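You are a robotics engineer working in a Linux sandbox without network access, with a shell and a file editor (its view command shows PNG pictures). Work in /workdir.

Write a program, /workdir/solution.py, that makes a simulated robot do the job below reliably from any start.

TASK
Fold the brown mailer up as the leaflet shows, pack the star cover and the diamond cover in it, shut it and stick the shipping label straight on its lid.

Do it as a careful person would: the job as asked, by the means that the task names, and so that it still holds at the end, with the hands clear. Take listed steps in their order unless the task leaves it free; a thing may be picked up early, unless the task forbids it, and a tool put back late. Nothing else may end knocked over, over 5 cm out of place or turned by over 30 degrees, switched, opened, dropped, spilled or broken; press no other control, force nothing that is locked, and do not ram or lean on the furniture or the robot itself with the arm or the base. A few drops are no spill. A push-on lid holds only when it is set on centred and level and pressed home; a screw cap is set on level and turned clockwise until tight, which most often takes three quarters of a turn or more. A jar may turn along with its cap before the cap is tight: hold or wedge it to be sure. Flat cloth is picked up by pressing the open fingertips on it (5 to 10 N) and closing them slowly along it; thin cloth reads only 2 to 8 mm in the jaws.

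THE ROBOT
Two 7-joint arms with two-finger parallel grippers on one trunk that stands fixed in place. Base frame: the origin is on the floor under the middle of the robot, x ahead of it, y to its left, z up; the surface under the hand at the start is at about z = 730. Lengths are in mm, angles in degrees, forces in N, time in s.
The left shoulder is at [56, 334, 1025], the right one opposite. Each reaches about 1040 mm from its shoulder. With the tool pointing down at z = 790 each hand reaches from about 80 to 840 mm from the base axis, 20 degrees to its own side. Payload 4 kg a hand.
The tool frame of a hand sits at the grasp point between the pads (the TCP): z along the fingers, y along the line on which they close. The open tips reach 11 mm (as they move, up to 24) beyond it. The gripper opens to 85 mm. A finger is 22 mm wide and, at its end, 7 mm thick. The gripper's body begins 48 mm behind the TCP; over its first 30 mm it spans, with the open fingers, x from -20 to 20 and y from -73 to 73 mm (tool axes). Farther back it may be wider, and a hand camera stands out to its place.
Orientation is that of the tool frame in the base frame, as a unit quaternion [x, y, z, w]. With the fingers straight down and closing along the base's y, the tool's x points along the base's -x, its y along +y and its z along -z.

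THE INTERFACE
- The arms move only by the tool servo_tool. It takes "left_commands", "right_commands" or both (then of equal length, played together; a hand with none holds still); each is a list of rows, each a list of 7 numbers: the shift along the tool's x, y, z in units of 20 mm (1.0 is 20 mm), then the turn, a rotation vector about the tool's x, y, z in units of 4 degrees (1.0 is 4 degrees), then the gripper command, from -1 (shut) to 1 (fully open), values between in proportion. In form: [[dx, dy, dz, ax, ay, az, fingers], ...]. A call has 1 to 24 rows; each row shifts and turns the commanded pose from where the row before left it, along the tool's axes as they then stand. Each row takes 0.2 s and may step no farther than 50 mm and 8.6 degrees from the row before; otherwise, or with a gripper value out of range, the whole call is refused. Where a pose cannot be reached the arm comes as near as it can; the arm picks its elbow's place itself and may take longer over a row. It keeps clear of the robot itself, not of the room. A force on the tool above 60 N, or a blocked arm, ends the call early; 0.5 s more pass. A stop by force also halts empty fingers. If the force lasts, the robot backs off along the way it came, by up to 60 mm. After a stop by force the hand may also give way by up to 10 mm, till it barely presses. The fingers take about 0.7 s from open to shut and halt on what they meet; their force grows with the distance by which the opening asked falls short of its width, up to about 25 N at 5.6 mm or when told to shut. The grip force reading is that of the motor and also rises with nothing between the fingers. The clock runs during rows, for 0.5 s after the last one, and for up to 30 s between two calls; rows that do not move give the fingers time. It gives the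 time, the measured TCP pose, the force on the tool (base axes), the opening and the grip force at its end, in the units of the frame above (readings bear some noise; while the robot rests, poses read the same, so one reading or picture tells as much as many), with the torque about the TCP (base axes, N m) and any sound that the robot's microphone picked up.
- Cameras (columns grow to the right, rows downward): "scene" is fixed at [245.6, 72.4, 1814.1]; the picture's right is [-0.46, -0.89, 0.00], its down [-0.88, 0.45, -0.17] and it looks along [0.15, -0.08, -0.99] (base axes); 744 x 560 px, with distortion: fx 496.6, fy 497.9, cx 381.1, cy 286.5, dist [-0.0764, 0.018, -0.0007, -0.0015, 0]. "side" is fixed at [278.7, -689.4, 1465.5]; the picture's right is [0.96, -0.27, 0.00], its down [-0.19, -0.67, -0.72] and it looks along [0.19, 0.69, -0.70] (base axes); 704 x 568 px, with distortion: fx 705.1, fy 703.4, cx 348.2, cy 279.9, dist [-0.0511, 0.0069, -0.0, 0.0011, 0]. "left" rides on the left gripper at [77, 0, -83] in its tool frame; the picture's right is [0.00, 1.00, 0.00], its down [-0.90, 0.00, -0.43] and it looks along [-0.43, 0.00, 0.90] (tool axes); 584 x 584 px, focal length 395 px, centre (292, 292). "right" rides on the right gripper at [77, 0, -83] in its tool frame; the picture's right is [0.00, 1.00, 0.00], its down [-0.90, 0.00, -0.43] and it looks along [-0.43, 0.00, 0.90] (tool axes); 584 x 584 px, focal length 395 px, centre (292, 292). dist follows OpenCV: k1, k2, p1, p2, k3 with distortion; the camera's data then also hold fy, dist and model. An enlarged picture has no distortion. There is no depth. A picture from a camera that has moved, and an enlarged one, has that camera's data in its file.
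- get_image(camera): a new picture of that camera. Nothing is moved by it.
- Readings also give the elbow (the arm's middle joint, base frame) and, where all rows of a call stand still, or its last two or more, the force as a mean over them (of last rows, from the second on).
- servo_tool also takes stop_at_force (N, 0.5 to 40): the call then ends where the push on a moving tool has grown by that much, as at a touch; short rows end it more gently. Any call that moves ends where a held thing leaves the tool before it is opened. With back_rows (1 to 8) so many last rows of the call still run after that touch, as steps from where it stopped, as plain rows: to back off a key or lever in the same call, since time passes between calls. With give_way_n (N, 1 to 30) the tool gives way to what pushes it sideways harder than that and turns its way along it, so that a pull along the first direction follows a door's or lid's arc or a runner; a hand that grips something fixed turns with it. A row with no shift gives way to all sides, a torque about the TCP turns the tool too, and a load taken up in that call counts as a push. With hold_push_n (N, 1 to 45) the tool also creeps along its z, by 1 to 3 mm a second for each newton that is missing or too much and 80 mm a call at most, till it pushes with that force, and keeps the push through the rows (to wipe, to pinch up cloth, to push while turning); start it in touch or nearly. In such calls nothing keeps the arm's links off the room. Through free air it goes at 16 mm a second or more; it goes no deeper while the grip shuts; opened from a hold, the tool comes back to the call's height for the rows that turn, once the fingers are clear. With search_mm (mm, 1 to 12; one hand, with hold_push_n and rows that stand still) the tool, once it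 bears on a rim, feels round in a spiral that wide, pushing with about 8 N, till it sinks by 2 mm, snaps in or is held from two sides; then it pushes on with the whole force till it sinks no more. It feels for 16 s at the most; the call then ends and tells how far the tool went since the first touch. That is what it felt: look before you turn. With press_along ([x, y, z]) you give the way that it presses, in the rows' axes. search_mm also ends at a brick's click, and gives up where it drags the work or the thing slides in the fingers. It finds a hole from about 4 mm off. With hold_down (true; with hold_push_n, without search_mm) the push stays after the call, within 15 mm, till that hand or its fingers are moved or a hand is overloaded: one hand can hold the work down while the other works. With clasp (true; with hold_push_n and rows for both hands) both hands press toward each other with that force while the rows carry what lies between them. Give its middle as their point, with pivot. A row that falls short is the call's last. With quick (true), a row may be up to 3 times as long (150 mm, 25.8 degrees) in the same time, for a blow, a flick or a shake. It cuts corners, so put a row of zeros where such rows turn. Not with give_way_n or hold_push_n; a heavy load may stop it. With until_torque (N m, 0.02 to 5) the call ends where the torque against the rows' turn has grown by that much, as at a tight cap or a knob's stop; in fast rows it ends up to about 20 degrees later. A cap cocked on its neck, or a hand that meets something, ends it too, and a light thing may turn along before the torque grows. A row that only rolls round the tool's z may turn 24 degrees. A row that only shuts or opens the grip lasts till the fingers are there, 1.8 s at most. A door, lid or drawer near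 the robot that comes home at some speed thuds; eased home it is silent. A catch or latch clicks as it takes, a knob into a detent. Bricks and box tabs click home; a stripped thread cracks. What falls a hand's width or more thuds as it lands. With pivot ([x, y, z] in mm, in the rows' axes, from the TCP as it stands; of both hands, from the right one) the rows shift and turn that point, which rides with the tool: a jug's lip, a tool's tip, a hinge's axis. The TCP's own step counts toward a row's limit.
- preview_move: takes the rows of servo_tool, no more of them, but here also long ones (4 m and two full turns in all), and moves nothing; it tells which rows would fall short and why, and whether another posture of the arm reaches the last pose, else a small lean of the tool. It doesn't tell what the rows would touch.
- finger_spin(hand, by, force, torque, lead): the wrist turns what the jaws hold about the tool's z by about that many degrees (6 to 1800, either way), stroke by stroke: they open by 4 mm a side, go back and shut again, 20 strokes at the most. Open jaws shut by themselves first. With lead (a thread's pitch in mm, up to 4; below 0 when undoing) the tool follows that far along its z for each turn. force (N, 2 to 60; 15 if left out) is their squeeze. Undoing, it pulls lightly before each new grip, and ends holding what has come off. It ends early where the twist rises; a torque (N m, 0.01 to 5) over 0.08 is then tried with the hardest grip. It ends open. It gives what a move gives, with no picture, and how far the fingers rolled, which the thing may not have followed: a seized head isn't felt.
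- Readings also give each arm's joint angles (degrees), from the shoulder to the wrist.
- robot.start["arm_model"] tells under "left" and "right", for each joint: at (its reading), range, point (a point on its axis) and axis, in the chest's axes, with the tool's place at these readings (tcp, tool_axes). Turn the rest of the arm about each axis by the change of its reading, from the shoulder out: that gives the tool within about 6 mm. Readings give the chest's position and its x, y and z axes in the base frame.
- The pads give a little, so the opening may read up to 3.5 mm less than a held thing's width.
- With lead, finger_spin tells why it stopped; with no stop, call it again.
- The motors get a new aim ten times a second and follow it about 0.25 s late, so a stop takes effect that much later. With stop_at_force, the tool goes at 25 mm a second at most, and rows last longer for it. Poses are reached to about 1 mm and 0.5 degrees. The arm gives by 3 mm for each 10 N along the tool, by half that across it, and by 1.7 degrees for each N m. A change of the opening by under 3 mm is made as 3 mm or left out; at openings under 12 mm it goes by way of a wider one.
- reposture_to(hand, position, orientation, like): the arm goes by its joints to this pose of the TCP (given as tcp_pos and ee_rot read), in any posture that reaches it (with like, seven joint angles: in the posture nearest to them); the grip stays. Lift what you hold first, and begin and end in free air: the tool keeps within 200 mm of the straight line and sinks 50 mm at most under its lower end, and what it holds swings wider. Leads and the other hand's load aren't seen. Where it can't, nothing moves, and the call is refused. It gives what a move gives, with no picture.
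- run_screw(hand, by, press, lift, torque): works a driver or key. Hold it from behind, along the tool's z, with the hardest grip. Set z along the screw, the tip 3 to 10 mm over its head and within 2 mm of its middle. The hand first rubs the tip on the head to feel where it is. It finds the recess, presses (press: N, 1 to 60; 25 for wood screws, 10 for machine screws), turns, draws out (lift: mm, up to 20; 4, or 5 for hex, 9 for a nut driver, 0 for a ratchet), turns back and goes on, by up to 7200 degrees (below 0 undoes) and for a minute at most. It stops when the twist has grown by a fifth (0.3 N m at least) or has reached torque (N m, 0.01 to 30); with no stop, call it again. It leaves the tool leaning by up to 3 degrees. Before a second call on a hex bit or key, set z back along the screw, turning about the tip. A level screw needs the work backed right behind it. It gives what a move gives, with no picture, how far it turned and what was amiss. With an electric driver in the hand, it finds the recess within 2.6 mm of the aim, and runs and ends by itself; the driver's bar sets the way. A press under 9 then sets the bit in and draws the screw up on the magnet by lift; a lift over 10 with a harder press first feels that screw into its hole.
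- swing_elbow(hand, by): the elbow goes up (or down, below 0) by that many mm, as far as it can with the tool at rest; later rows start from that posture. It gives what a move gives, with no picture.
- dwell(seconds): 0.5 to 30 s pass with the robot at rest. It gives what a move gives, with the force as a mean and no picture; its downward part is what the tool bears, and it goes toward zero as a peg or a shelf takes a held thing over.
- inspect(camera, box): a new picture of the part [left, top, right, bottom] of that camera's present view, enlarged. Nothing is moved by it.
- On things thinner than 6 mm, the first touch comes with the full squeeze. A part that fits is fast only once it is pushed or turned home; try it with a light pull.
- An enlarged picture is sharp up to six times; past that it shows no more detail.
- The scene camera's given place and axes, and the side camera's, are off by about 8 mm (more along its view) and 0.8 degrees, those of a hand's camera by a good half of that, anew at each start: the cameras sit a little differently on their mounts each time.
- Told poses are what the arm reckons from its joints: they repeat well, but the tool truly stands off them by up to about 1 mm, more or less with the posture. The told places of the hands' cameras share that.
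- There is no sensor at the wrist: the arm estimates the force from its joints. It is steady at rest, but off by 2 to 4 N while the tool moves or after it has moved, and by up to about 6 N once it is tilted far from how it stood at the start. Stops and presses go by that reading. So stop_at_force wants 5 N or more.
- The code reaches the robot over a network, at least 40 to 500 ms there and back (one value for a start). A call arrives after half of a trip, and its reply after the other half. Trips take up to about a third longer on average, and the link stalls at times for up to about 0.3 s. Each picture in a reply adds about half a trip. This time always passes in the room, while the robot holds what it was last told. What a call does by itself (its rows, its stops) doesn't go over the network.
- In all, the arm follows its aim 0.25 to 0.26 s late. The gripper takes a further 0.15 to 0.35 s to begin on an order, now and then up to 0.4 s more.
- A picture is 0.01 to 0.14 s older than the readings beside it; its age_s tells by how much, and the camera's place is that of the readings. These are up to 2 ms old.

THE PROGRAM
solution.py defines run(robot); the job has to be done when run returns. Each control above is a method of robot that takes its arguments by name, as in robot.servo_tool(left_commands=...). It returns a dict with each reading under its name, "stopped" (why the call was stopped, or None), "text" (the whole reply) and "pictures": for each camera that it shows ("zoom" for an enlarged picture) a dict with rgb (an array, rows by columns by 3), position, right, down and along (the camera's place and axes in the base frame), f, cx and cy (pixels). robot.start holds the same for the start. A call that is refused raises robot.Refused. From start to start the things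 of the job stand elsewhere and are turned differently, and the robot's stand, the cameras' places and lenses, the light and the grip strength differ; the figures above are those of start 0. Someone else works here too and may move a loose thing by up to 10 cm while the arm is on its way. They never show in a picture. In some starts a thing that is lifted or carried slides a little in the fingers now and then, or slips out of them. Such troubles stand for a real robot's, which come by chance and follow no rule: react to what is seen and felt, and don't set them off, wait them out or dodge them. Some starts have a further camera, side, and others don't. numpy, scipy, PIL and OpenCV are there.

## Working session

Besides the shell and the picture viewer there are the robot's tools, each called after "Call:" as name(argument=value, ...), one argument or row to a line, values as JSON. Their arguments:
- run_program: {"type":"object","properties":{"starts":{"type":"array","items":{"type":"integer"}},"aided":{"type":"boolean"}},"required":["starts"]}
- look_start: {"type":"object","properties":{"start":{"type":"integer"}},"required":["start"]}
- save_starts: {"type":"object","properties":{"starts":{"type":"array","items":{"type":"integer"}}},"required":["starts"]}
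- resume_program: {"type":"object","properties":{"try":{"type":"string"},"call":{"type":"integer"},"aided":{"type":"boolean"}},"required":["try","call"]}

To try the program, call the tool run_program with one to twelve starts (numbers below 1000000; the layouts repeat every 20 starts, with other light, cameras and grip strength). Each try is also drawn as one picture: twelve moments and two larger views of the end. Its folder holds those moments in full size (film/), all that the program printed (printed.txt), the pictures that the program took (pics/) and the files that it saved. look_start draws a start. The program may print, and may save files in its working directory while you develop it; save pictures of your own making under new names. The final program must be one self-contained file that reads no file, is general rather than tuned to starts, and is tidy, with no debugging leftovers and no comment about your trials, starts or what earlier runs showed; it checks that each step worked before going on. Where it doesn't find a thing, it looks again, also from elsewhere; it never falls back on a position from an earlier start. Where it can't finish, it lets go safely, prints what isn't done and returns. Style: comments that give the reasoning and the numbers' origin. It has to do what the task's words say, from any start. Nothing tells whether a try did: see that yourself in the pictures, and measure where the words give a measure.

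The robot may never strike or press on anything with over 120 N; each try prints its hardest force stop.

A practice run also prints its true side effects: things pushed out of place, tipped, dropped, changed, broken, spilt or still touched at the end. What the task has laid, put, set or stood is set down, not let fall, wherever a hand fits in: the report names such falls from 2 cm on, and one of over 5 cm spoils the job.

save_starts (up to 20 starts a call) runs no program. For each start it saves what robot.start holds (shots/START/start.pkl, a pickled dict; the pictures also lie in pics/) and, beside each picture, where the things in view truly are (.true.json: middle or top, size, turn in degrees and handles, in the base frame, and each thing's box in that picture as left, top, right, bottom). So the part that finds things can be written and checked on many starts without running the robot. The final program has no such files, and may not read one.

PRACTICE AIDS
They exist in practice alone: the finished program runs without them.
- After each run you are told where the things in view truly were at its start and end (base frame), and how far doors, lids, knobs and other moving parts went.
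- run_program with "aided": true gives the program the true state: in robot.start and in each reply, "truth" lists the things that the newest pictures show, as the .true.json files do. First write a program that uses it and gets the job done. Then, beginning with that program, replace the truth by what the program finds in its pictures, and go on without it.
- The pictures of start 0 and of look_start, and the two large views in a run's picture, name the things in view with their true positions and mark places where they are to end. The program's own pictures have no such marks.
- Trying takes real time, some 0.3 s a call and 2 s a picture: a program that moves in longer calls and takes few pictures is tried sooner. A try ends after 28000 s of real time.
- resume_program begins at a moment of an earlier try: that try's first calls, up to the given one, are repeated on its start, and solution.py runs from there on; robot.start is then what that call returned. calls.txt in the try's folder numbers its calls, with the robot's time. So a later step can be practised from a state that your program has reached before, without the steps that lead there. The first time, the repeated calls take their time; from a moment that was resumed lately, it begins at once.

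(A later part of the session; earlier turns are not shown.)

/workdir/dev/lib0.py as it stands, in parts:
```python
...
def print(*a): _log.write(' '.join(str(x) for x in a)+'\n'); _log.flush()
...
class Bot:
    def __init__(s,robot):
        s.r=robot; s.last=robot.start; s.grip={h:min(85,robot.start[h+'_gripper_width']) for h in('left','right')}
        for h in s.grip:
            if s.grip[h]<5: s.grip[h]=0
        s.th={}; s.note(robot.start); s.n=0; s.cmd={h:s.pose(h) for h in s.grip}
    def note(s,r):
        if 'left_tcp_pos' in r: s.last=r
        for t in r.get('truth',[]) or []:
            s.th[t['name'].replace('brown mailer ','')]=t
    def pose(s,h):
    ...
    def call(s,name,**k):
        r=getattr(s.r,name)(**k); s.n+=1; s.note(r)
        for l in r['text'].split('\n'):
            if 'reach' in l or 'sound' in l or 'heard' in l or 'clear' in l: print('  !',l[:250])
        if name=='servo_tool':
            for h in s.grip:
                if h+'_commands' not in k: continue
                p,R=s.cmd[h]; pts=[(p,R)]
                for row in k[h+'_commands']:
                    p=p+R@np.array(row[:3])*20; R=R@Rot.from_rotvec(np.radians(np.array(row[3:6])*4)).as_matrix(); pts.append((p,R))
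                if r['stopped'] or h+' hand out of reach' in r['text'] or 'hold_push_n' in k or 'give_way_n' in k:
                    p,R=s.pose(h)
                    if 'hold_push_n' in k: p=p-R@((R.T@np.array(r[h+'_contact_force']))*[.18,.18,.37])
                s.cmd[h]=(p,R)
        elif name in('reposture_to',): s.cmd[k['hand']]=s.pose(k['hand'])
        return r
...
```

View /tmp/a.png

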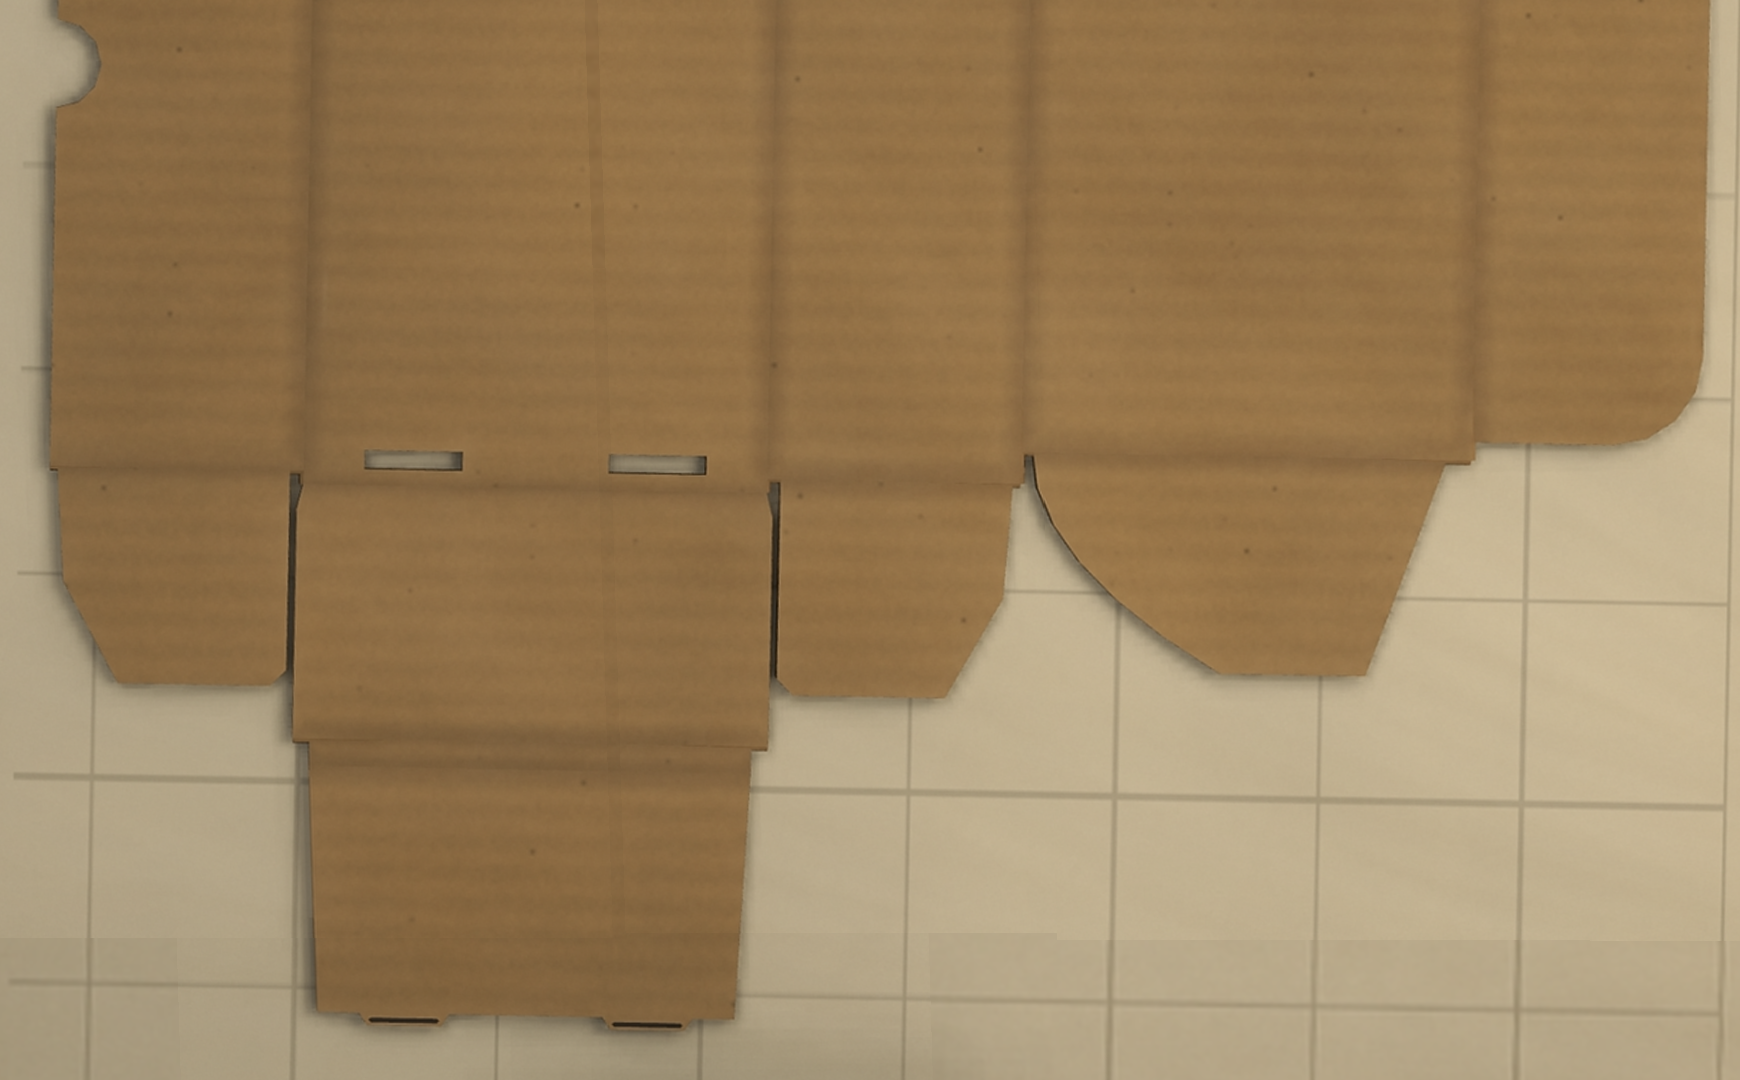

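```bash
cd /workdir/dev
cat > mock.py <<'E'
"""Rough local stand-in for the robot and mailer (own model, for path checks only)."""
import numpy as np, mujoco, pickle, json, glob, cv2
from scipy.spatial.transform import Rotation as Rot
from scipy.spatial import ConvexHull
T=1.45
def mir(p): return [(-u,v) for u,v in p]
def flp(p): return [(u,-v) for u,v in p]
def sym(p): return p+mir(p)[::-1]
EAR=[(100,60.4),(148,60.4),(152.3,64.8),(152.3,102.2),(128,116.1),(100,117.9)]
WING=[(92,122.4),(101,123.6),(109,127.3),(119.5,134.8),(132.3,149.1),(145.8,169.6),(145.8,205.4),(92,225.3)]
def band(u0,u1,h0,h1): return [(u0,-h0),(u1,-h1),(u1,h1),(u0,h0)]
PAN={'floor':(None,None,None,band(-103.3,103.3,57.4,57.4)),
 'front wall':('floor',(0,-57.4),(-1,0),sym([(100,-57.4),(100,-120.4)])),
 'back wall':('floor',(0,57.4),(1,0),sym([(100,57.4),(100,120.4)])),
 'lid':('back wall',(0,120.4),(1,0),sym([(92,120.4),(92,231.9)])),
 'tuck flap':('lid',(0,231.9),(1,0),sym([(87.5,231.9),(87.5,267.6),(86,274.5),(81.6,281.2),(73.4,286.4),(66.5,287.8)]))}
for n,s in(('right',1),('left',-1)):
    f=(lambda p:p) if s>0 else mir
    PAN[n+' front ear']=('front wall',(s*100,-90),(0,-s),f(flp(EAR)))
    PAN[n+' back ear']=('back wall',(s*100,90),(0,-s),f(EAR))
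    PAN[n+' lid wing']=('lid',(s*92,175),(0,-s),f(WING))
    PAN[n+' outer wall']=('floor',(s*103.3,0),(0,-s),f(band(103.3,166.3,58.4,58.6)))
    PAN[n+' wall top']=(n+' outer wall',(s*166.3,0),(0,-s),f(band(166.3,173.1,54.6,54.3)))
    PAN[n+' inner wall']=(n+' wall top',(s*173.1,0),(0,-s),f(band(173.1,233.3,54.3,51.5)))
LEN={'front wall':200,'back wall':200,'lid':184,'tuck flap':175,'ear':58,'wing':103,'outer wall':115,'top':109,'inner wall':109}
def S(a): return ' '.join(f'{x/1000:.6f}' for x in np.ravel(a))
def ext(p,x0,x1=None): return [(s*(x0 if x1 is None else x1[i]),y,z) for i,(y,z) in enumerate(p) for s in(1,-1)]
def cyl(r,z0,z1,n=12): return [(r*np.cos(a),r*np.sin(a),z) for a in np.arange(n)*2*np.pi/n for z in(z0,z1)]
def box(x0,x1,y0,y1,z0,z1): return [(x,y,z) for x in(x0,x1) for y in(y0,y1) for z in(z0,z1)]
class Arm:
    def __init__(s,m,chest):
        s.at=np.radians(m['at']); s.lo,s.hi=np.radians(m['range']).T; s.pt=np.array(m['point'])+chest; s.ax=np.array(m['axis']); s.ax/=np.linalg.norm(s.ax,axis=1)[:,None]
        s.tcp=np.array(m['tcp'])+chest; s.R0=Rot.from_matrix(np.array(m['tool_axes']).T).as_matrix(); s.q=s.at.copy()
        s.K=[np.array([[0,-a[2],a[1]],[a[2],0,-a[0]],[-a[1],a[0],0]]) for a in s.ax]
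    def fk(s,q):
        R=np.eye(3); t=np.zeros(3); P=[]; A=[]
        for i in range(7):
            P.append(R@s.pt[i]+t); A.append(R@s.ax[i]); d=q[i]-s.at[i]
            Q=np.eye(3)+np.sin(d)*s.K[i]+(1-np.cos(d))*s.K[i]@s.K[i]; t=t+R@(s.pt[i]-Q@s.pt[i]); R=R@Q
        return R@s.tcp+t,R@s.R0,np.array(P),np.array(A)
    def ik(s,p,R,q=None,it=25):
        q=(s.q if q is None else q).copy()
        for k in range(it):
            p0,R0,P,A=s.fk(q); e=np.r_[(p-p0)/300,Rot.from_matrix(R@R0.T).as_rotvec()]
            if np.abs(e).max()<3e-4: break
            J=np.vstack([np.cross(A,p0-P).T/300,A.T]); free=np.ones(7)
            for _ in range(3):
                Jf=J*free; dq=Jf.T@np.linalg.solve(Jf@Jf.T+2e-3*np.eye(6),e)
                bad=((q<=s.lo+1e-6)&(dq<0))|((q>=s.hi-1e-6)&(dq>0))
                if not bad.any(): break
                free[bad]=0
            q=np.clip(q+dq*min(1,.2/np.abs(dq).max()),s.lo,s.hi)
        return q,np.linalg.norm(e[:3])*300,np.degrees(np.linalg.norm(e[3:]))
def segdist(a,b,c,d):
    t=np.linspace(0,1,15)[:,None]; A=a+(b-a)*t; B=c+(d-c)*t
    return np.sqrt(((A[:,None]-B[None])**2).sum(2).min())
def layout(start):
    th={}
    for f in glob.glob(f'/workdir/shots/{start%20}/pics/*.true.json'):
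        for t in json.load(open(f))['things']: th[t['name']]=t
    c=th['star cover']; A=Rot.from_euler('z',c['yaw'],degrees=True).as_matrix()
    return th,np.array([*c['centre'][:2],738.7])+A@[290,-30,0],c['yaw']
class Mock:
    class Refused(Exception): pass
    def __init__(s,start=3,mu_card=.5,mu_side=.4,mu_pad=1.0,mu_board=.35,k=1.,keep=.6,seed=0,err=0.,verbose=True):
        s.verbose=verbose; s.rng=np.random.default_rng(seed); s.keep=keep
        st=pickle.load(open(f'/workdir/shots/{start%20}/start.pkl','rb')); th,O,yaw=layout(start); s.O=O; s.yaw=yaw
        s.arm={h:Arm(st['arm_model'][h],np.array(st['chest position'])) for h in('left','right')}
        meshes=[]; s.verts={}
        def G(name,v,rgb,mu,pri,ct,ca,mass=None,extra=''):
            meshes.append(f'<mesh name="{name}" vertex="{S(v)}"/>')
            return f'<geom name="{name}" type="mesh" mesh="{name}" rgba="{rgb} 1" friction="{mu} 0.004 0.0001" priority="{pri}" contype="{ct}" conaffinity="{ca}" '+(f'mass="{mass}"' if mass else 'density="170"')+f' {extra}/>'
        def panel(n):
            par,pv,ax,poly=PAN[n]; x=''
            if par:
                L=[v for kk,v in LEN.items() if n.endswith(kk)][0]; kk=.42*L/200*k
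                x+=f'<joint name="{n}" pos="{S([*pv,0])}" axis="{ax[0]} {ax[1]} 0" range="-60 115" stiffness="{kk}" damping="{kk*.02}" armature="3e-5" solreflimit=".004 1" solimplimit=".95 .99 .001"/>'
            polys=[poly]
            if n=='floor':
                polys=[band(-94.4,94.4,57.4,57.4)]
                for sg in(1,-1):
                    polys+=[band(sg*98.9,sg*103.3,57.4,57.4)]+[[(sg*94.4,a),(sg*98.9,a),(sg*98.9,b),(sg*94.4,b)] for a,b in((-57.4,-42),(-18,18),(42,57.4))]
            for i,p in enumerate(polys): x+=G(n+('' if i==0 else f'#{i}'),[(u,v,w) for u,v in p for w in(-T,T)],'.72 .53 .3',mu_card,0,1,15)
            if n.endswith('inner wall'):
                sg=np.sign(pv[0])
                for v in(-30,30): x+=f'<body pos="{S([sg*235.2,v,0])}"><joint type="slide" axis="{sg} 0 0" range="-.003 0" stiffness="500" damping="3" armature=".01"/><geom name="{n} tab#{v}" type="capsule" fromto="0 -.008 0 0 .008 0" size=".0008" mass=".0002" friction=".2" priority="1" contype="1" conaffinity="1"/></body>'
            for c in PAN:
                if PAN[c][0]==n: x+=f'<body name="{c}">{panel(c)}</body>'
            return x
        def hand(h,ct,ca):
            c=h[0].upper()+'.'; g=lambda n,v,rgb='.25 .25 .25',mu=mu_side,mass=.01,extra='':G(c+n,v,rgb,mu,2,ct,ca,mass,extra)
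            x='<freejoint/><inertial pos="0 0 0" mass="2" diaginertia=".02 .02 .02"/>'
            x+=g('palm',ext([(22,-49),(43,-85),(37,-108),(-37,-108),(-43,-85),(-22,-49)],13))+g('base',cyl(38,-165,-104))+g('wrist',cyl(42,-340,-165),'.9 .9 .9')
            x+=g('block',box(-56,-32,-16,16,-125,-86))+g('cam',np.array(box(-14,14,-14,14,-28,0))@Rot.from_euler('y',-25.5,degrees=True).as_matrix().T+[77,0,-85])+g('vision',box(36,72,-46,46,-172,-148),'.9 .9 .9')
            for sg in(1,-1):
                t='+' if sg>0 else '-'; M=lambda v:np.array(v)*[1,sg,1]
                x+=f'<body name="{c}link{t}" pos="{S([0,sg*13.2,-77.5])}" gravcomp="1"><joint name="{c}a{t}" axis="{-sg} 0 0" armature=".002" damping=".25"/>'+g('link'+t,ext([(-6,-5),(6,-5),(6,62),(-6,62)],0,[19.5,19.5,14,14]))
                x+=f'<body pos="0 0 .0575" gravcomp="1"><joint name="{c}b{t}" axis="{-sg} 0 0" armature=".002"/>'
                x+=g('pad'+t,M(box(-10,10,-7.7,-6,7,42.5)+box(-9,9,-7,-6,44,44.5)),'.1 .1 .1',mu_pad,extra='condim="4"')+g('finger'+t,M(box(-11,11,-6.2,-.7,7,44.5)),'.55 .55 .55')
                x+=g('follower'+t,M(ext([(-6,0),(-1,38),(4.5,38),(5.5,33),(24,-5),(18,-12.5),(-4,-5)],0,[13,7,7,7,13,13,13])))+'</body></body>'
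                x+=f'<body name="{c}coupler{t}" pos="0 {sg*.06} -.08" euler="1 0 0" gravcomp="1">'+g('coupler'+t,box(-16,16,-6,6,-5,54))+'</body>'
            return f'<body name="{h}" gravcomp="1" pos="{S(st[h+"_tcp_pos"])}" quat="{" ".join(map(str,np.roll(st[h+"_ee_rot"],1)))}">{x}</body>'
        W=lambda n,v,rgb:G(n,v,rgb,mu_board,1,8,7)
        m=th['brown mailer']
        world=f'<body pos="{S(O)}" euler="0 0 {yaw}">'+W('board',box(-450,450,-140,310,-8.7,0),'.93 .93 .9')+W('table',box(-800,800,-150,620,-40,-8.7),'.9 .85 .6')+W('feeder',box(275,395,2,120,0,74),'.2 .22 .25')+W('label',box(285,385,-22,70,74.5,75),'1 1 1')+W('leaflet',[(u,v,w) for u in(-235,235) for v,w in((352,-9),(560,230),(600,-9))],'.8 .85 .9')+'</body>'
        world+=W('plate',box(-150,150,-480,480,720,740),'.2 .2 .2')+W('mast',np.array(cyl(25,740,1700))+[-10,0,0],'.2 .2 .2')
        world+=f'<body name="floor" pos="{S([*m["centre"][:2],738.7+T])}" euler="0 0 {m["yaw"]}"><freejoint/>{panel("floor")}</body>'
        for n in('star cover','diamond cover'):
            world+=f'<body name="{n}" pos="{S([*th[n]["centre"][:2],748.3])}" euler="0 0 {th[n]["yaw"]}"><freejoint/>'+G(n,box(-27,27,-80,80,-9.5,9.5),'.3 .4 .7',.6,0,1,15,.06)+'</body>'
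        world+=hand('left',2,13)+hand('right',4,11)
        eq=''.join(f'<joint joint1="{c}.b{t}" joint2="{c}.a{t}" polycoef="0 -1 0 0 0" solref=".004 1" solimp=".99 .999 .001"/>' for c in'LR' for t in'+-')+''.join(f'<joint joint1="{c}.a+" joint2="{c}.a-" solref=".004 1" solimp=".99 .999 .001"/>' for c in'LR')
        s.m=mujoco.MjModel.from_xml_string(f'<mujoco><option timestep=".002" integrator="implicitfast" cone="elliptic" impratio="10"/><default><geom solref=".004 1" solimp=".95 .99 .001"/></default><asset>{"".join(meshes)}</asset><worldbody>{world}</worldbody><equality>{eq}</equality></mujoco>')
        s.d=mujoco.MjData(s.m); s.names=[n for n in PAN if n!='floor']; s.qa=np.array([s.m.joint(n).qposadr[0] for n in s.names])
        s.cmd={h:(np.array(st[h+'_tcp_pos']),Rot.from_quat(st[h+'_ee_rot']).as_matrix()) for h in s.arm}; s.aim={h:[s.cmd[h][0].copy(),np.roll(st[h+'_ee_rot'],1)] for h in s.arm}
        s.bias={h:s.rng.normal(0,err,3) for h in s.arm}
        s.g={h:85. for h in s.arm}; s.ga=dict(s.g); s.bid={h:s.m.body(h).id for h in s.arm}
        for c in'LR':
            for t in'+-': s.d.joint(f'{c}.a{t}').qpos=np.arcsin(37/57.5); s.d.joint(f'{c}.b{t}').qpos=-np.arcsin(37/57.5)
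        s.gn=[s.m.geom(i).name.split('#')[0] for i in range(s.m.ngeom)]
        s.touch={}; s.warn={}; s.frames=[]; s.hull={}; s.qlog=[]; s.film=None
        mujoco.mj_forward(s.m,s.d); s.run(.2); s.start=dict(st); s.start.update(s.reply())
    def pose(s,h): b=s.bid[h]; return s.d.xpos[b]*1000-s.bias[h],s.d.xmat[b].reshape(3,3).copy()
    def width(s,h): return 2*(5.5+57.5*np.sin(s.d.joint(h[0].upper()+'.a+').qpos[0]))
    def force(s,h):
        p,R=s.pose(h); return -R@(np.array([5.5,5.5,2.8])*(R.T@(s.aim[h][0]-p)))
    def run(s,t,goal=None):
        n=int(round(t/.01)); c0=dict(s.cmd); d=s.d; m=s.m; e=np.zeros(3); Q={}
        for h in s.arm:
            q0=np.roll(Rot.from_matrix(c0[h][1]).as_quat(),1); q1=np.roll(Rot.from_matrix((goal or c0).get(h,c0[h])[1]).as_quat(),1)
            q0*=np.sign(q0@s.aim[h][1]); q1*=np.sign(q1@q0); Q[h]=(q0,q1,(goal or c0).get(h,c0[h])[0])
            c=h[0].upper(); a=d.joint(c+'.a+').qpos[0]; F=np.array([13.2+57.5*np.sin(a)+18,-77.5+57.5*np.cos(a)-6.5]); dr=(np.arcsin(37/57.5)-a)
            Dp=np.array([30.6+31.5*np.cos(dr)+3.76*np.sin(dr),-83.5+31.5*np.sin(dr)-3.76*np.cos(dr)])+[1.5,-2]; an=np.arctan2(*(F-Dp))
            for sg,tt in((1,'+'),(-1,'-')):
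                b=m.body(f'{c}.coupler{tt}'); b.pos[:]=[0,sg*Dp[0]/1000,Dp[1]/1000]; b.quat[:]=[np.cos(an/2),-sg*np.sin(an/2),0,0]
        for i in range(n):
            f=(i+1)/n
            for h in s.arm:
                q0,q1,p1=Q[h]; A=s.aim[h]; A[0]+=(c0[h][0]+(p1-c0[h][0])*f-A[0])*.1; A[1]=A[1]+(q0+(q1-q0)*f-A[1])*.1; A[1]/=np.sqrt(A[1]@A[1])
                b=s.bid[h]; v=m.body_dofadr[b]; mujoco.mju_subQuat(e,A[1],d.xquat[b])
                d.qfrc_applied[v:v+3]=-s.force(h); d.qfrc_applied[v+3:v+6]=34*e; m.dof_damping[v:v+3]=200; m.dof_damping[v+3:v+6]=1.6
                s.ga[h]+=np.clip(s.g[h]-s.ga[h],-1.2,1.2); j=d.joint(h[0].upper()+'.a+'); w=2*(5.5+57.5*np.sin(j.qpos[0]))
                j.qfrc_applied[0]=np.clip((s.ga[h]-w)*8,-25,25)*.115-max(0,w-85.3)*2+max(0,-w)*2
            mujoco.mj_step(m,d,5)
            q=d.qpos[s.qa]; r=m.qpos_spring[s.qa]; Y=np.radians(15)
            r=np.clip(r,s.keep*(q-Y),np.maximum(q+Y,0)); r+=np.where(q-r>Y,np.maximum(s.keep*q-r,0)*.01/6,0); m.qpos_spring[s.qa]=r
            if i%5==4:
                ff=np.zeros(6); acc={}
                for kk,(g1,g2) in enumerate(d.contact.geom):
                    a,b=s.gn[g1],s.gn[g2]
                    if a[1]=='.' or b[1]=='.':
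                        mujoco.mj_contactForce(m,d,kk,ff); key=(a,b) if a[1]=='.' else (b,a); acc[key]=acc.get(key,0)+ff[0]
                for key,v in acc.items(): s.touch[key]=max(s.touch.get(key,0),v)
        if goal: s.cmd.update(goal)
        if s.film is not None: s.film.append((s.d.geom_xpos.copy(),s.d.geom_xmat.copy(),f'{s.d.time:.1f}'))
    def kin(s,goal):
        for h,(p,R) in goal.items():
            a=s.arm[h]; a.q,ep,er=a.ik(p,R)
            if ep>2 or er>1: s.warn[h+' SHORT']=f'{ep:.0f}mm {er:.0f}deg q={np.degrees(a.q).round()}'
        P={h:s.arm[h].fk(s.arm[h].q)[2] for h in s.arm}; L,R=P['left'],P['right']
        s.qlog.append((s.d.time,np.degrees(s.arm['left'].q),np.degrees(s.arm['right'].q)))
        dd=min(segdist(L[i],L[j],R[k],R[l]) for i,j in((3,5),(5,6)) for k,l in((3,5),(5,6)))
        if dd<115: s.warn['ARMS CLOSE']=min(round(dd),s.warn.get('ARMS CLOSE',999))
        for h in P:
            z=min(P[h][3][2],P[h][5][2])
            if z<800: s.warn[h+' LOW']=round(z)
        if np.linalg.norm(s.cmd['left'][0]-s.cmd['right'][0])<300:
            ids=[[i for i,n in enumerate(s.gn) if n[:2]==c and n[2:6] in('base','bloc','cam','visi','coup','foll','wris')] for c in('L.','R.')]
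            dd,i,j=min((mujoco.mj_geomDistance(s.m,s.d,i,j,.03,None),i,j) for i in ids[0] for j in ids[1])
            if dd<.02 and dd*1000<s.warn.get('HANDS CLOSE',(99,))[0]: s.warn['HANDS CLOSE']=(round(dd*1000),s.gn[i],s.gn[j])
    def truth(s):
        out=[]
        for n,b in(('brown mailer','floor'),('star cover',)*2,('diamond cover',)*2):
            B=s.d.body(b); R=B.xmat.reshape(3,3)
            out.append(dict(name=n,centre=(B.xpos*1000).round(1).tolist(),yaw=round(float(np.degrees(np.arctan2(R[1,0],R[0,0]))),1),tilt=round(float(np.degrees(np.arccos(min(1,R[2,2])))))))
        out+=[dict(name='brown mailer '+n,now=round(float(np.degrees(q)),1)) for n,q in zip(s.names,s.d.qpos[s.qa])]
        A=Rot.from_euler('z',s.yaw,degrees=True).as_matrix()
        return out+[dict(name='white work board',centre=(s.O+A@[0,85,-4.5]).tolist(),yaw=s.yaw),dict(name='shipping label',centre=(s.O+A@[335,24,75]).tolist(),yaw=s.yaw)]
    def reply(s,stopped=None):
        r=dict(stopped=stopped,text='',time_s=s.d.time,truth=s.truth())
        for h in s.arm:
            p,R=s.pose(h); r.update({h+'_tcp_pos':p.round(1).tolist(),h+'_ee_rot':Rot.from_matrix(R).as_quat().tolist(),h+'_contact_force':s.force(h).round(1).tolist(),h+'_gripper_width':round(max(0,s.width(h)),1),h+'_joint angles':np.degrees(s.arm[h].q).round(1).tolist()})
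        return r
    def servo_tool(s,left_commands=None,right_commands=None,stop_at_force=None):
        rows={h:r for h,r in(('left',left_commands),('right',right_commands)) if r}; n=len(next(iter(rows.values()))); assert n<=24; F0={h:s.force(h) for h in rows}
        for i in range(n):
            goal={}
            for h in rows:
                r=np.array(rows[h][i],float); assert np.linalg.norm(r[:3])<=2.5 and (np.linalg.norm(r[3:6])<=2.15 or (abs(r[5])<=6 and not r[:5].any())) and abs(r[6])<=1,r
                p,R=s.cmd[h]; goal[h]=(p+R@r[:3]*20,R@Rot.from_rotvec(np.radians(r[3:6]*4)).as_matrix()); s.g[h]=(r[6]+1)*42.5-(3 if r[6]==-1 else 0)
            s.kin(goal); s.run(.2,goal)
            for h in rows:
                F=s.force(h)
                if np.linalg.norm(F)>110 or (stop_at_force and np.linalg.norm(F-F0[h])>stop_at_force+3):
                    s.cmd[h]=s.pose(h); s.run(.5); return s.reply(f'stopped in row {i+1} ({h} hand): the force on the tool '+('changed by as much as was asked' if stop_at_force else 'passed its limit'))
        s.run(.5); return s.reply()
    def reposture_to(s,hand,position,orientation,like=None):
        a=s.arm[hand]; R=Rot.from_quat(orientation).as_matrix(); a.q,_,_=a.ik(np.array(position),R,np.radians(like) if like is not None else None,200); g={hand:(np.array(position,float),R)}
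        s.kin(g); s.run(3,g); s.run(.5); return s.reply()
    def dwell(s,seconds): s.run(seconds); return s.reply()
    def get_image(s,camera): return dict(text='',truth=s.truth(),pictures={})
    def inspect(s,camera,box): return dict(text='',truth=s.truth(),pictures={})
    def report(s):
        t=' '.join(f'{a}/{"".join(w[0] for w in b.split()) if b in PAN and " " in b else b}:{v:.0f}' for (a,b),v in sorted(s.touch.items()) if v>.3); w=s.warn; s.touch={}; s.warn={}
        return (f'\n      touch {t}' if t and s.verbose else '')+(f'\n      WARN {w}' if w else '')
    def snap(s,tag=''): s.frames.append((s.d.geom_xpos.copy(),s.d.geom_xmat.copy(),tag))
    def draw(s,fr,az=30,el=30,half=200,at=(0,20,70),size=440):
        X,Rm,tag=fr; A=Rot.from_euler('z',s.yaw+az,degrees=True).as_matrix(); c=s.O+Rot.from_euler('z',s.yaw,degrees=True).apply(at); e=np.radians(el)
        V=np.array([A[:,0],-(A[:,1]*np.sin(e)+A[:,2]*np.cos(e)),A[:,1]*np.cos(e)-A[:,2]*np.sin(e)]); k=size/2/half
        im=np.full((size,size,3),235,np.uint8); Z=np.full((size,size),1e9); ID=np.zeros((size,size),int); yy,xx=np.mgrid[:size,:size]
        for g in range(s.m.ngeom):
            if s.m.geom_type[g]!=7 or s.gn[g]=='mast': continue
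            if g not in s.hull:
                i=s.m.geom_dataid[g]; v=s.m.mesh_vert[s.m.mesh_vertadr[i]:][:s.m.mesh_vertnum[i]].astype(float); H=ConvexHull(v); s.hull[g]=(v,H.simplices,H.equations[:,:3])
            v,F,N=s.hull[g]; R=Rm[g].reshape(3,3); P=((v@R.T+X[g])*1000-c)@V.T*k+[size/2,size/2,0]; N=N@R.T@V.T
            for f,n in zip(F,N):
                if n[2]>-1e-3: continue
                t=P[f]; x0,y0=np.clip(np.floor(t[:,:2].min(0)),0,size).astype(int); x1,y1=np.clip(np.ceil(t[:,:2].max(0))+1,0,size).astype(int)
                if x1<=x0 or y1<=y0: continue
                mk=np.zeros((y1-y0,x1-x0),np.uint8); cv2.fillConvexPoly(mk,((t[:,:2]-[x0,y0])*16).round().astype(np.int32),1,8,4); sl=np.s_[y0:y1,x0:x1]
                z=np.clip(t[0,2]-(n[0]*(xx[sl]-t[0,0])+n[1]*(yy[sl]-t[0,1]))/n[2],t[:,2].min(),t[:,2].max()); ok=(mk>0)&(z<Z[sl])
                Z[sl][ok]=z[ok]; ID[sl][ok]=g+1; im[sl][ok]=np.clip(s.m.geom_rgba[g,2::-1]*255*(.7+.35*(n@[-.4,-.65,-.65])),0,255)
        ed=(ID!=np.roll(ID,1,0))|(ID!=np.roll(ID,1,1)); im[ed]=im[ed]//2
        cv2.putText(im,tag,(3,14),0,.5,(0,0,255),1); return im
    def sheet(s,frames=None,cols=4,path='/tmp/a.png',**k):
        ims=[s.draw(f,**k) for f in (frames or s.frames)]; ims+=[ims[0]*0]*(-len(ims)%cols if len(ims)>cols else 0)
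        cv2.imwrite(path,np.vstack([np.hstack(ims[i:i+cols]) for i in range(0,len(ims),cols)]))
    def save(s): return dict(q=s.d.qpos.copy(),r=s.m.qpos_spring.copy(),t=s.d.time,cmd=s.cmd,aim=s.aim,g=s.g,ga=s.ga,aq={h:a.q for h,a in s.arm.items()})
    def load(s,z):
        s.d.qpos[:]=z['q']; s.d.qvel[:]=0; s.m.qpos_spring[:]=z['r']; s.d.time=z['t']; s.cmd,s.aim,s.g,s.ga=z['cmd'],z['aim'],z['g'],z['ga']
        for h in s.arm: s.arm[h].q=z['aq'][h]
        mujoco.mj_forward(s.m,s.d); s.run(.1); s.start.update(s.reply())
if __name__=='__main__':
    import time; r=Mock(3); t=time.time(); r.servo_tool(right_commands=[[0,0,1,0,0,0,-1]]*8); print(time.time()-t,r.d.time,r.reply()['right_tcp_pos'],r.width('right'),r.report()); r.snap('a'); r.sheet(half=450,size=700)
E
python3 mock.py
cat > /tmp/env.py <<'E'
# triangulate the leaflet and the robot's plate from clicks in start 0 and 3
import pickle,numpy as np,cv2
def ray(c,px):
    K=np.array([[c['f'],0,c['cx']],[0,c.get('fy',c['f']),c['cy']],[0,0,1]]); x,y=cv2.undistortPoints(np.array([[px]],float),K,np.array(c.get('dist',np.zeros(5))))[0,0]
    return c['position'],c['right']*x+c['down']*y+c['along']
def onz(c,px,z): o,d=ray(c,px); return (o+d*(z-o[2])/d[2]).round()
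def tri(*rs):
    A=sum(np.eye(3)-np.outer(d,d)/(d@d) for o,d in rs); b=sum((np.eye(3)-np.outer(d,d)/(d@d))@o for o,d in rs); return np.linalg.solve(A,b).round()
P=pickle.load(open('/workdir/shots/0/start.pkl','rb'))['pictures']
print('board centre 487,19 -> canonical origin 402,19')
print('leaflet top left',tri(ray(P['scene'],(130,93)),ray(P['side'],(560,16))),'bottom right',tri(ray(P['scene'],(373,119)),ray(P['side'],(592,338))),'bottom left',onz(P['scene'],(213,207),731))
print('plate',[onz(P['scene'],p,740) for p in((232,495),(613,293))],'table',[onz(P['scene'],p,730) for p in((87,524),(682,206))])
E
python3 /tmp/env.py
```

```text
0.17908811569213867 2.2999999999999683 [525.6, -133.0, 828.5] -3.138672449809743 
board centre 487,19 -> canonical origin 402,19
leaflet top left [ 891.  254. 1001.] bottom right [ 767. -176.  744.] bottom left [751. 246. 731.]
plate [array([160., 466., 740.]), array([ 159., -465.,  740.])] table [array([241., 777., 730.]), array([ 256., -730.,  730.])]
```

View /tmp/a.png

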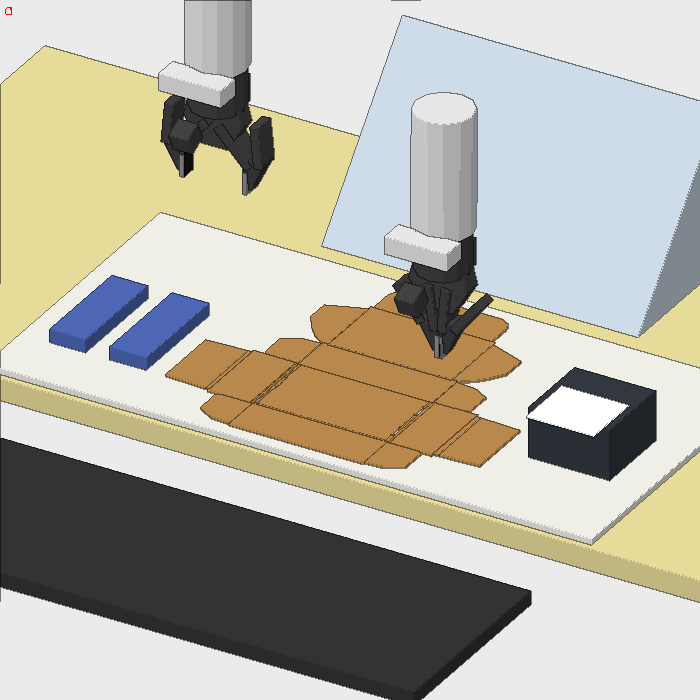

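```bash
cd /workdir; ls; ls dev runs; cat dev/lib0.py
```

```text
__pycache__
dev
pics
runs
shots
solution.py
start0
dev:
blank.png
e1.py
lib0.py
mk.sh
mock.py
mont.py

runs:
002_start3
003_start3
004_start3
005_start3
006_start3
007_start7
008_start7
009_start7
010_start7
011_start7
012_start7
013_start10
import numpy as np, cv2, pickle, time
from scipy.spatial.transform import Rotation as Rot, Slerp
np.set_printoptions(precision=1,suppress=True,linewidth=200)
_log=open('log.txt','w')
def print(*a): _log.write(' '.join(str(x) for x in a)+'\n'); _log.flush()
def unit(v):
    v=np.asarray(v,float); return v/np.linalg.norm(v)
def frame(z,x=None,y=None):
    z=unit(z)
    if x is not None:
        x=np.asarray(x,float); x=unit(x-z*(x@z)); y=np.cross(z,x)
    else:
        y=np.asarray(y,float); y=unit(y-z*(y@z)); x=np.cross(y,z)
    return np.column_stack([x,y,z])
def rot(axis,deg): return Rot.from_rotvec(unit(axis)*np.radians(deg)).as_matrix()
def tip_len(w):
    return 11+np.sqrt(57.5**2-(w/2-5.5)**2)-44
class Bot:
    def __init__(s,robot):
        s.r=robot; s.last=robot.start; s.grip={h:min(85,robot.start[h+'_gripper_width']) for h in('left','right')}
        for h in s.grip:
            if s.grip[h]<5: s.grip[h]=0
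        s.th={}; s.note(robot.start); s.n=0; s.cmd={h:s.pose(h) for h in s.grip}
    def note(s,r):
        if 'left_tcp_pos' in r: s.last=r
        for t in r.get('truth',[]) or []:
            s.th[t['name'].replace('brown mailer ','')]=t
    def pose(s,h):
        return np.array(s.last[h+'_tcp_pos']),Rot.from_quat(s.last[h+'_ee_rot']).as_matrix()
    def call(s,name,**k):
        r=getattr(s.r,name)(**k); s.n+=1; s.note(r)
        for l in r['text'].split('\n'):
            if 'reach' in l or 'sound' in l or 'heard' in l or 'clear' in l: print('  !',l[:250])
        if name=='servo_tool':
            for h in s.grip:
                if h+'_commands' not in k: continue
                p,R=s.cmd[h]; pts=[(p,R)]
                for row in k[h+'_commands']:
                    p=p+R@np.array(row[:3])*20; R=R@Rot.from_rotvec(np.radians(np.array(row[3:6])*4)).as_matrix(); pts.append((p,R))
                if r['stopped'] or h+' hand out of reach' in r['text'] or 'hold_push_n' in k or 'give_way_n' in k:
                    p,R=s.pose(h)
                    if 'hold_push_n' in k: p=p-R@((R.T@np.array(r[h+'_contact_force']))*[.18,.18,.37])
                s.cmd[h]=(p,R)
        elif name in('reposture_to',): s.cmd[k['hand']]=s.pose(k['hand'])
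        return r
    def rows(s,paths,step=40,turn=8):
        n=max(len(p) for p in paths.values())
        cur={h:s.cmd[h] for h in paths}; out={h:[] for h in paths}; s.owner=[]
        for i in range(n):
            tg={h:paths[h][min(i,len(paths[h])-1)] for h in paths}
            k=1
            for h in paths:
                p,R=cur[h]
                k=max(k,int(np.ceil(np.linalg.norm(tg[h][0]-p)/step)),int(np.ceil(np.degrees(Rot.from_matrix(R.T@tg[h][1]).magnitude())/turn)))
            s.owner+=[i]*k
            for h in paths:
                p,R=cur[h]; rv=Rot.from_matrix(R.T@tg[h][1]).as_rotvec()/k; d=(tg[h][0]-p)/k
                if len(tg[h])>2: s.grip[h]=tg[h][2]
                for j in range(k):
                    out[h].append([*map(float,R.T@d/20),*map(float,np.degrees(rv)/4),float(s.grip[h]/42.5-1)])
                    R=R@Rot.from_rotvec(rv).as_matrix()
                cur[h]=(np.array(tg[h][0],float),tg[h][1])
        return out
    def move(s,step=40,turn=8,left=None,right=None,**opt):
        paths={h:p for h,p in(('left',left),('right',right)) if p}
        rows=s.rows(paths,step,turn); n=len(next(iter(rows.values())))
        for i in range(0,n,24):
            r=s.call('servo_tool',**{h+'_commands':v[i:i+24] for h,v in rows.items()},**opt)
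            if r['stopped']:
                print('  stopped:',r['stopped'][:80])
                if 'left the tool' in r['stopped']:
                    k=i+int(r['stopped'].split()[3])-1; j=s.owner[min(k,len(s.owner)-1)]
                    return s.move(step,turn,**{h:p[min(j,len(p)-1):] for h,p in paths.items()},**opt)
                break
        return r
    def still(s,h,n=3,grip=None,**opt):
        if grip is not None: s.grip[h]=grip
        return s.call('servo_tool',**{h+'_commands':[[0,0,0,0,0,0,s.grip[h]/42.5-1]]*n},**opt)
    def show(s,tag,hs=('left','right')):
        print(f'[{s.n}]',tag,*[f"{h[0]} p={np.array(s.last[h+'_tcp_pos'])} F={np.array(s.last[h+'_contact_force'])} w={s.last[h+'_gripper_width']}" for h in hs],s.astr())
    def astr(s):
        m=s.th.get('brown mailer')
        if not m: return ''
        return f"M{[int(x) for x in m['centre']]} {m['yaw']} t{m['tilt']} "+' '.join(''.join(w[0] for w in n.split())+f"={t['now']}" for n,t in sorted(s.th.items()) if 'now' in t and abs(t['now'])>0.5)
    def angles(s):
        m=s.th['brown mailer']
        print('    M',m['centre'],m['yaw'],m['tilt'],{n:t['now'] for n,t in s.th.items() if 'now' in t and abs(t['now'])>0.5})
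    def zoom(s,cam,p,half):
        c=s.r.start['pictures'][cam] if cam in s.r.start.get('pictures',{}) else s.cams[cam]
        d=np.array(p)-c['position']; z=d@c['along']; u=c['cx']+c['f']*(d@c['right'])/z; v=c['cy']+c['f']*(d@c['down'])/z; k=c['f']*half/z
        H,W=c['rgb'].shape[:2]
        return s.call('inspect',camera=cam,box=[int(max(0,u-k*1.3)),int(max(0,v-k)),int(min(W,u+k*1.3)),int(min(H,v+k))])
def tip(p,R,g=0,off=(0,0,0)): return (p-R[:,2]*tip_len(g)-R@np.array(off,float),R,g)
def fl(v): return [float(x) for x in v]
sd=lambda a:np.sin(np.radians(a)); cd=lambda a:np.cos(np.radians(a))
class MF:
    def __init__(s,b): s.b=b; s.up()
    def up(s):
        m=s.b.th['brown mailer']; s.C=np.array([*m['centre'][:2],739.]); s.A=rot([0,0,1],m['yaw'])
    def P(s,u,v,w): return s.C+s.A@np.array([u,v,w],float)
    def D(s,u,v,w): return s.A@np.array([u,v,w],float)
R1=('right',); L1=('left',)
```

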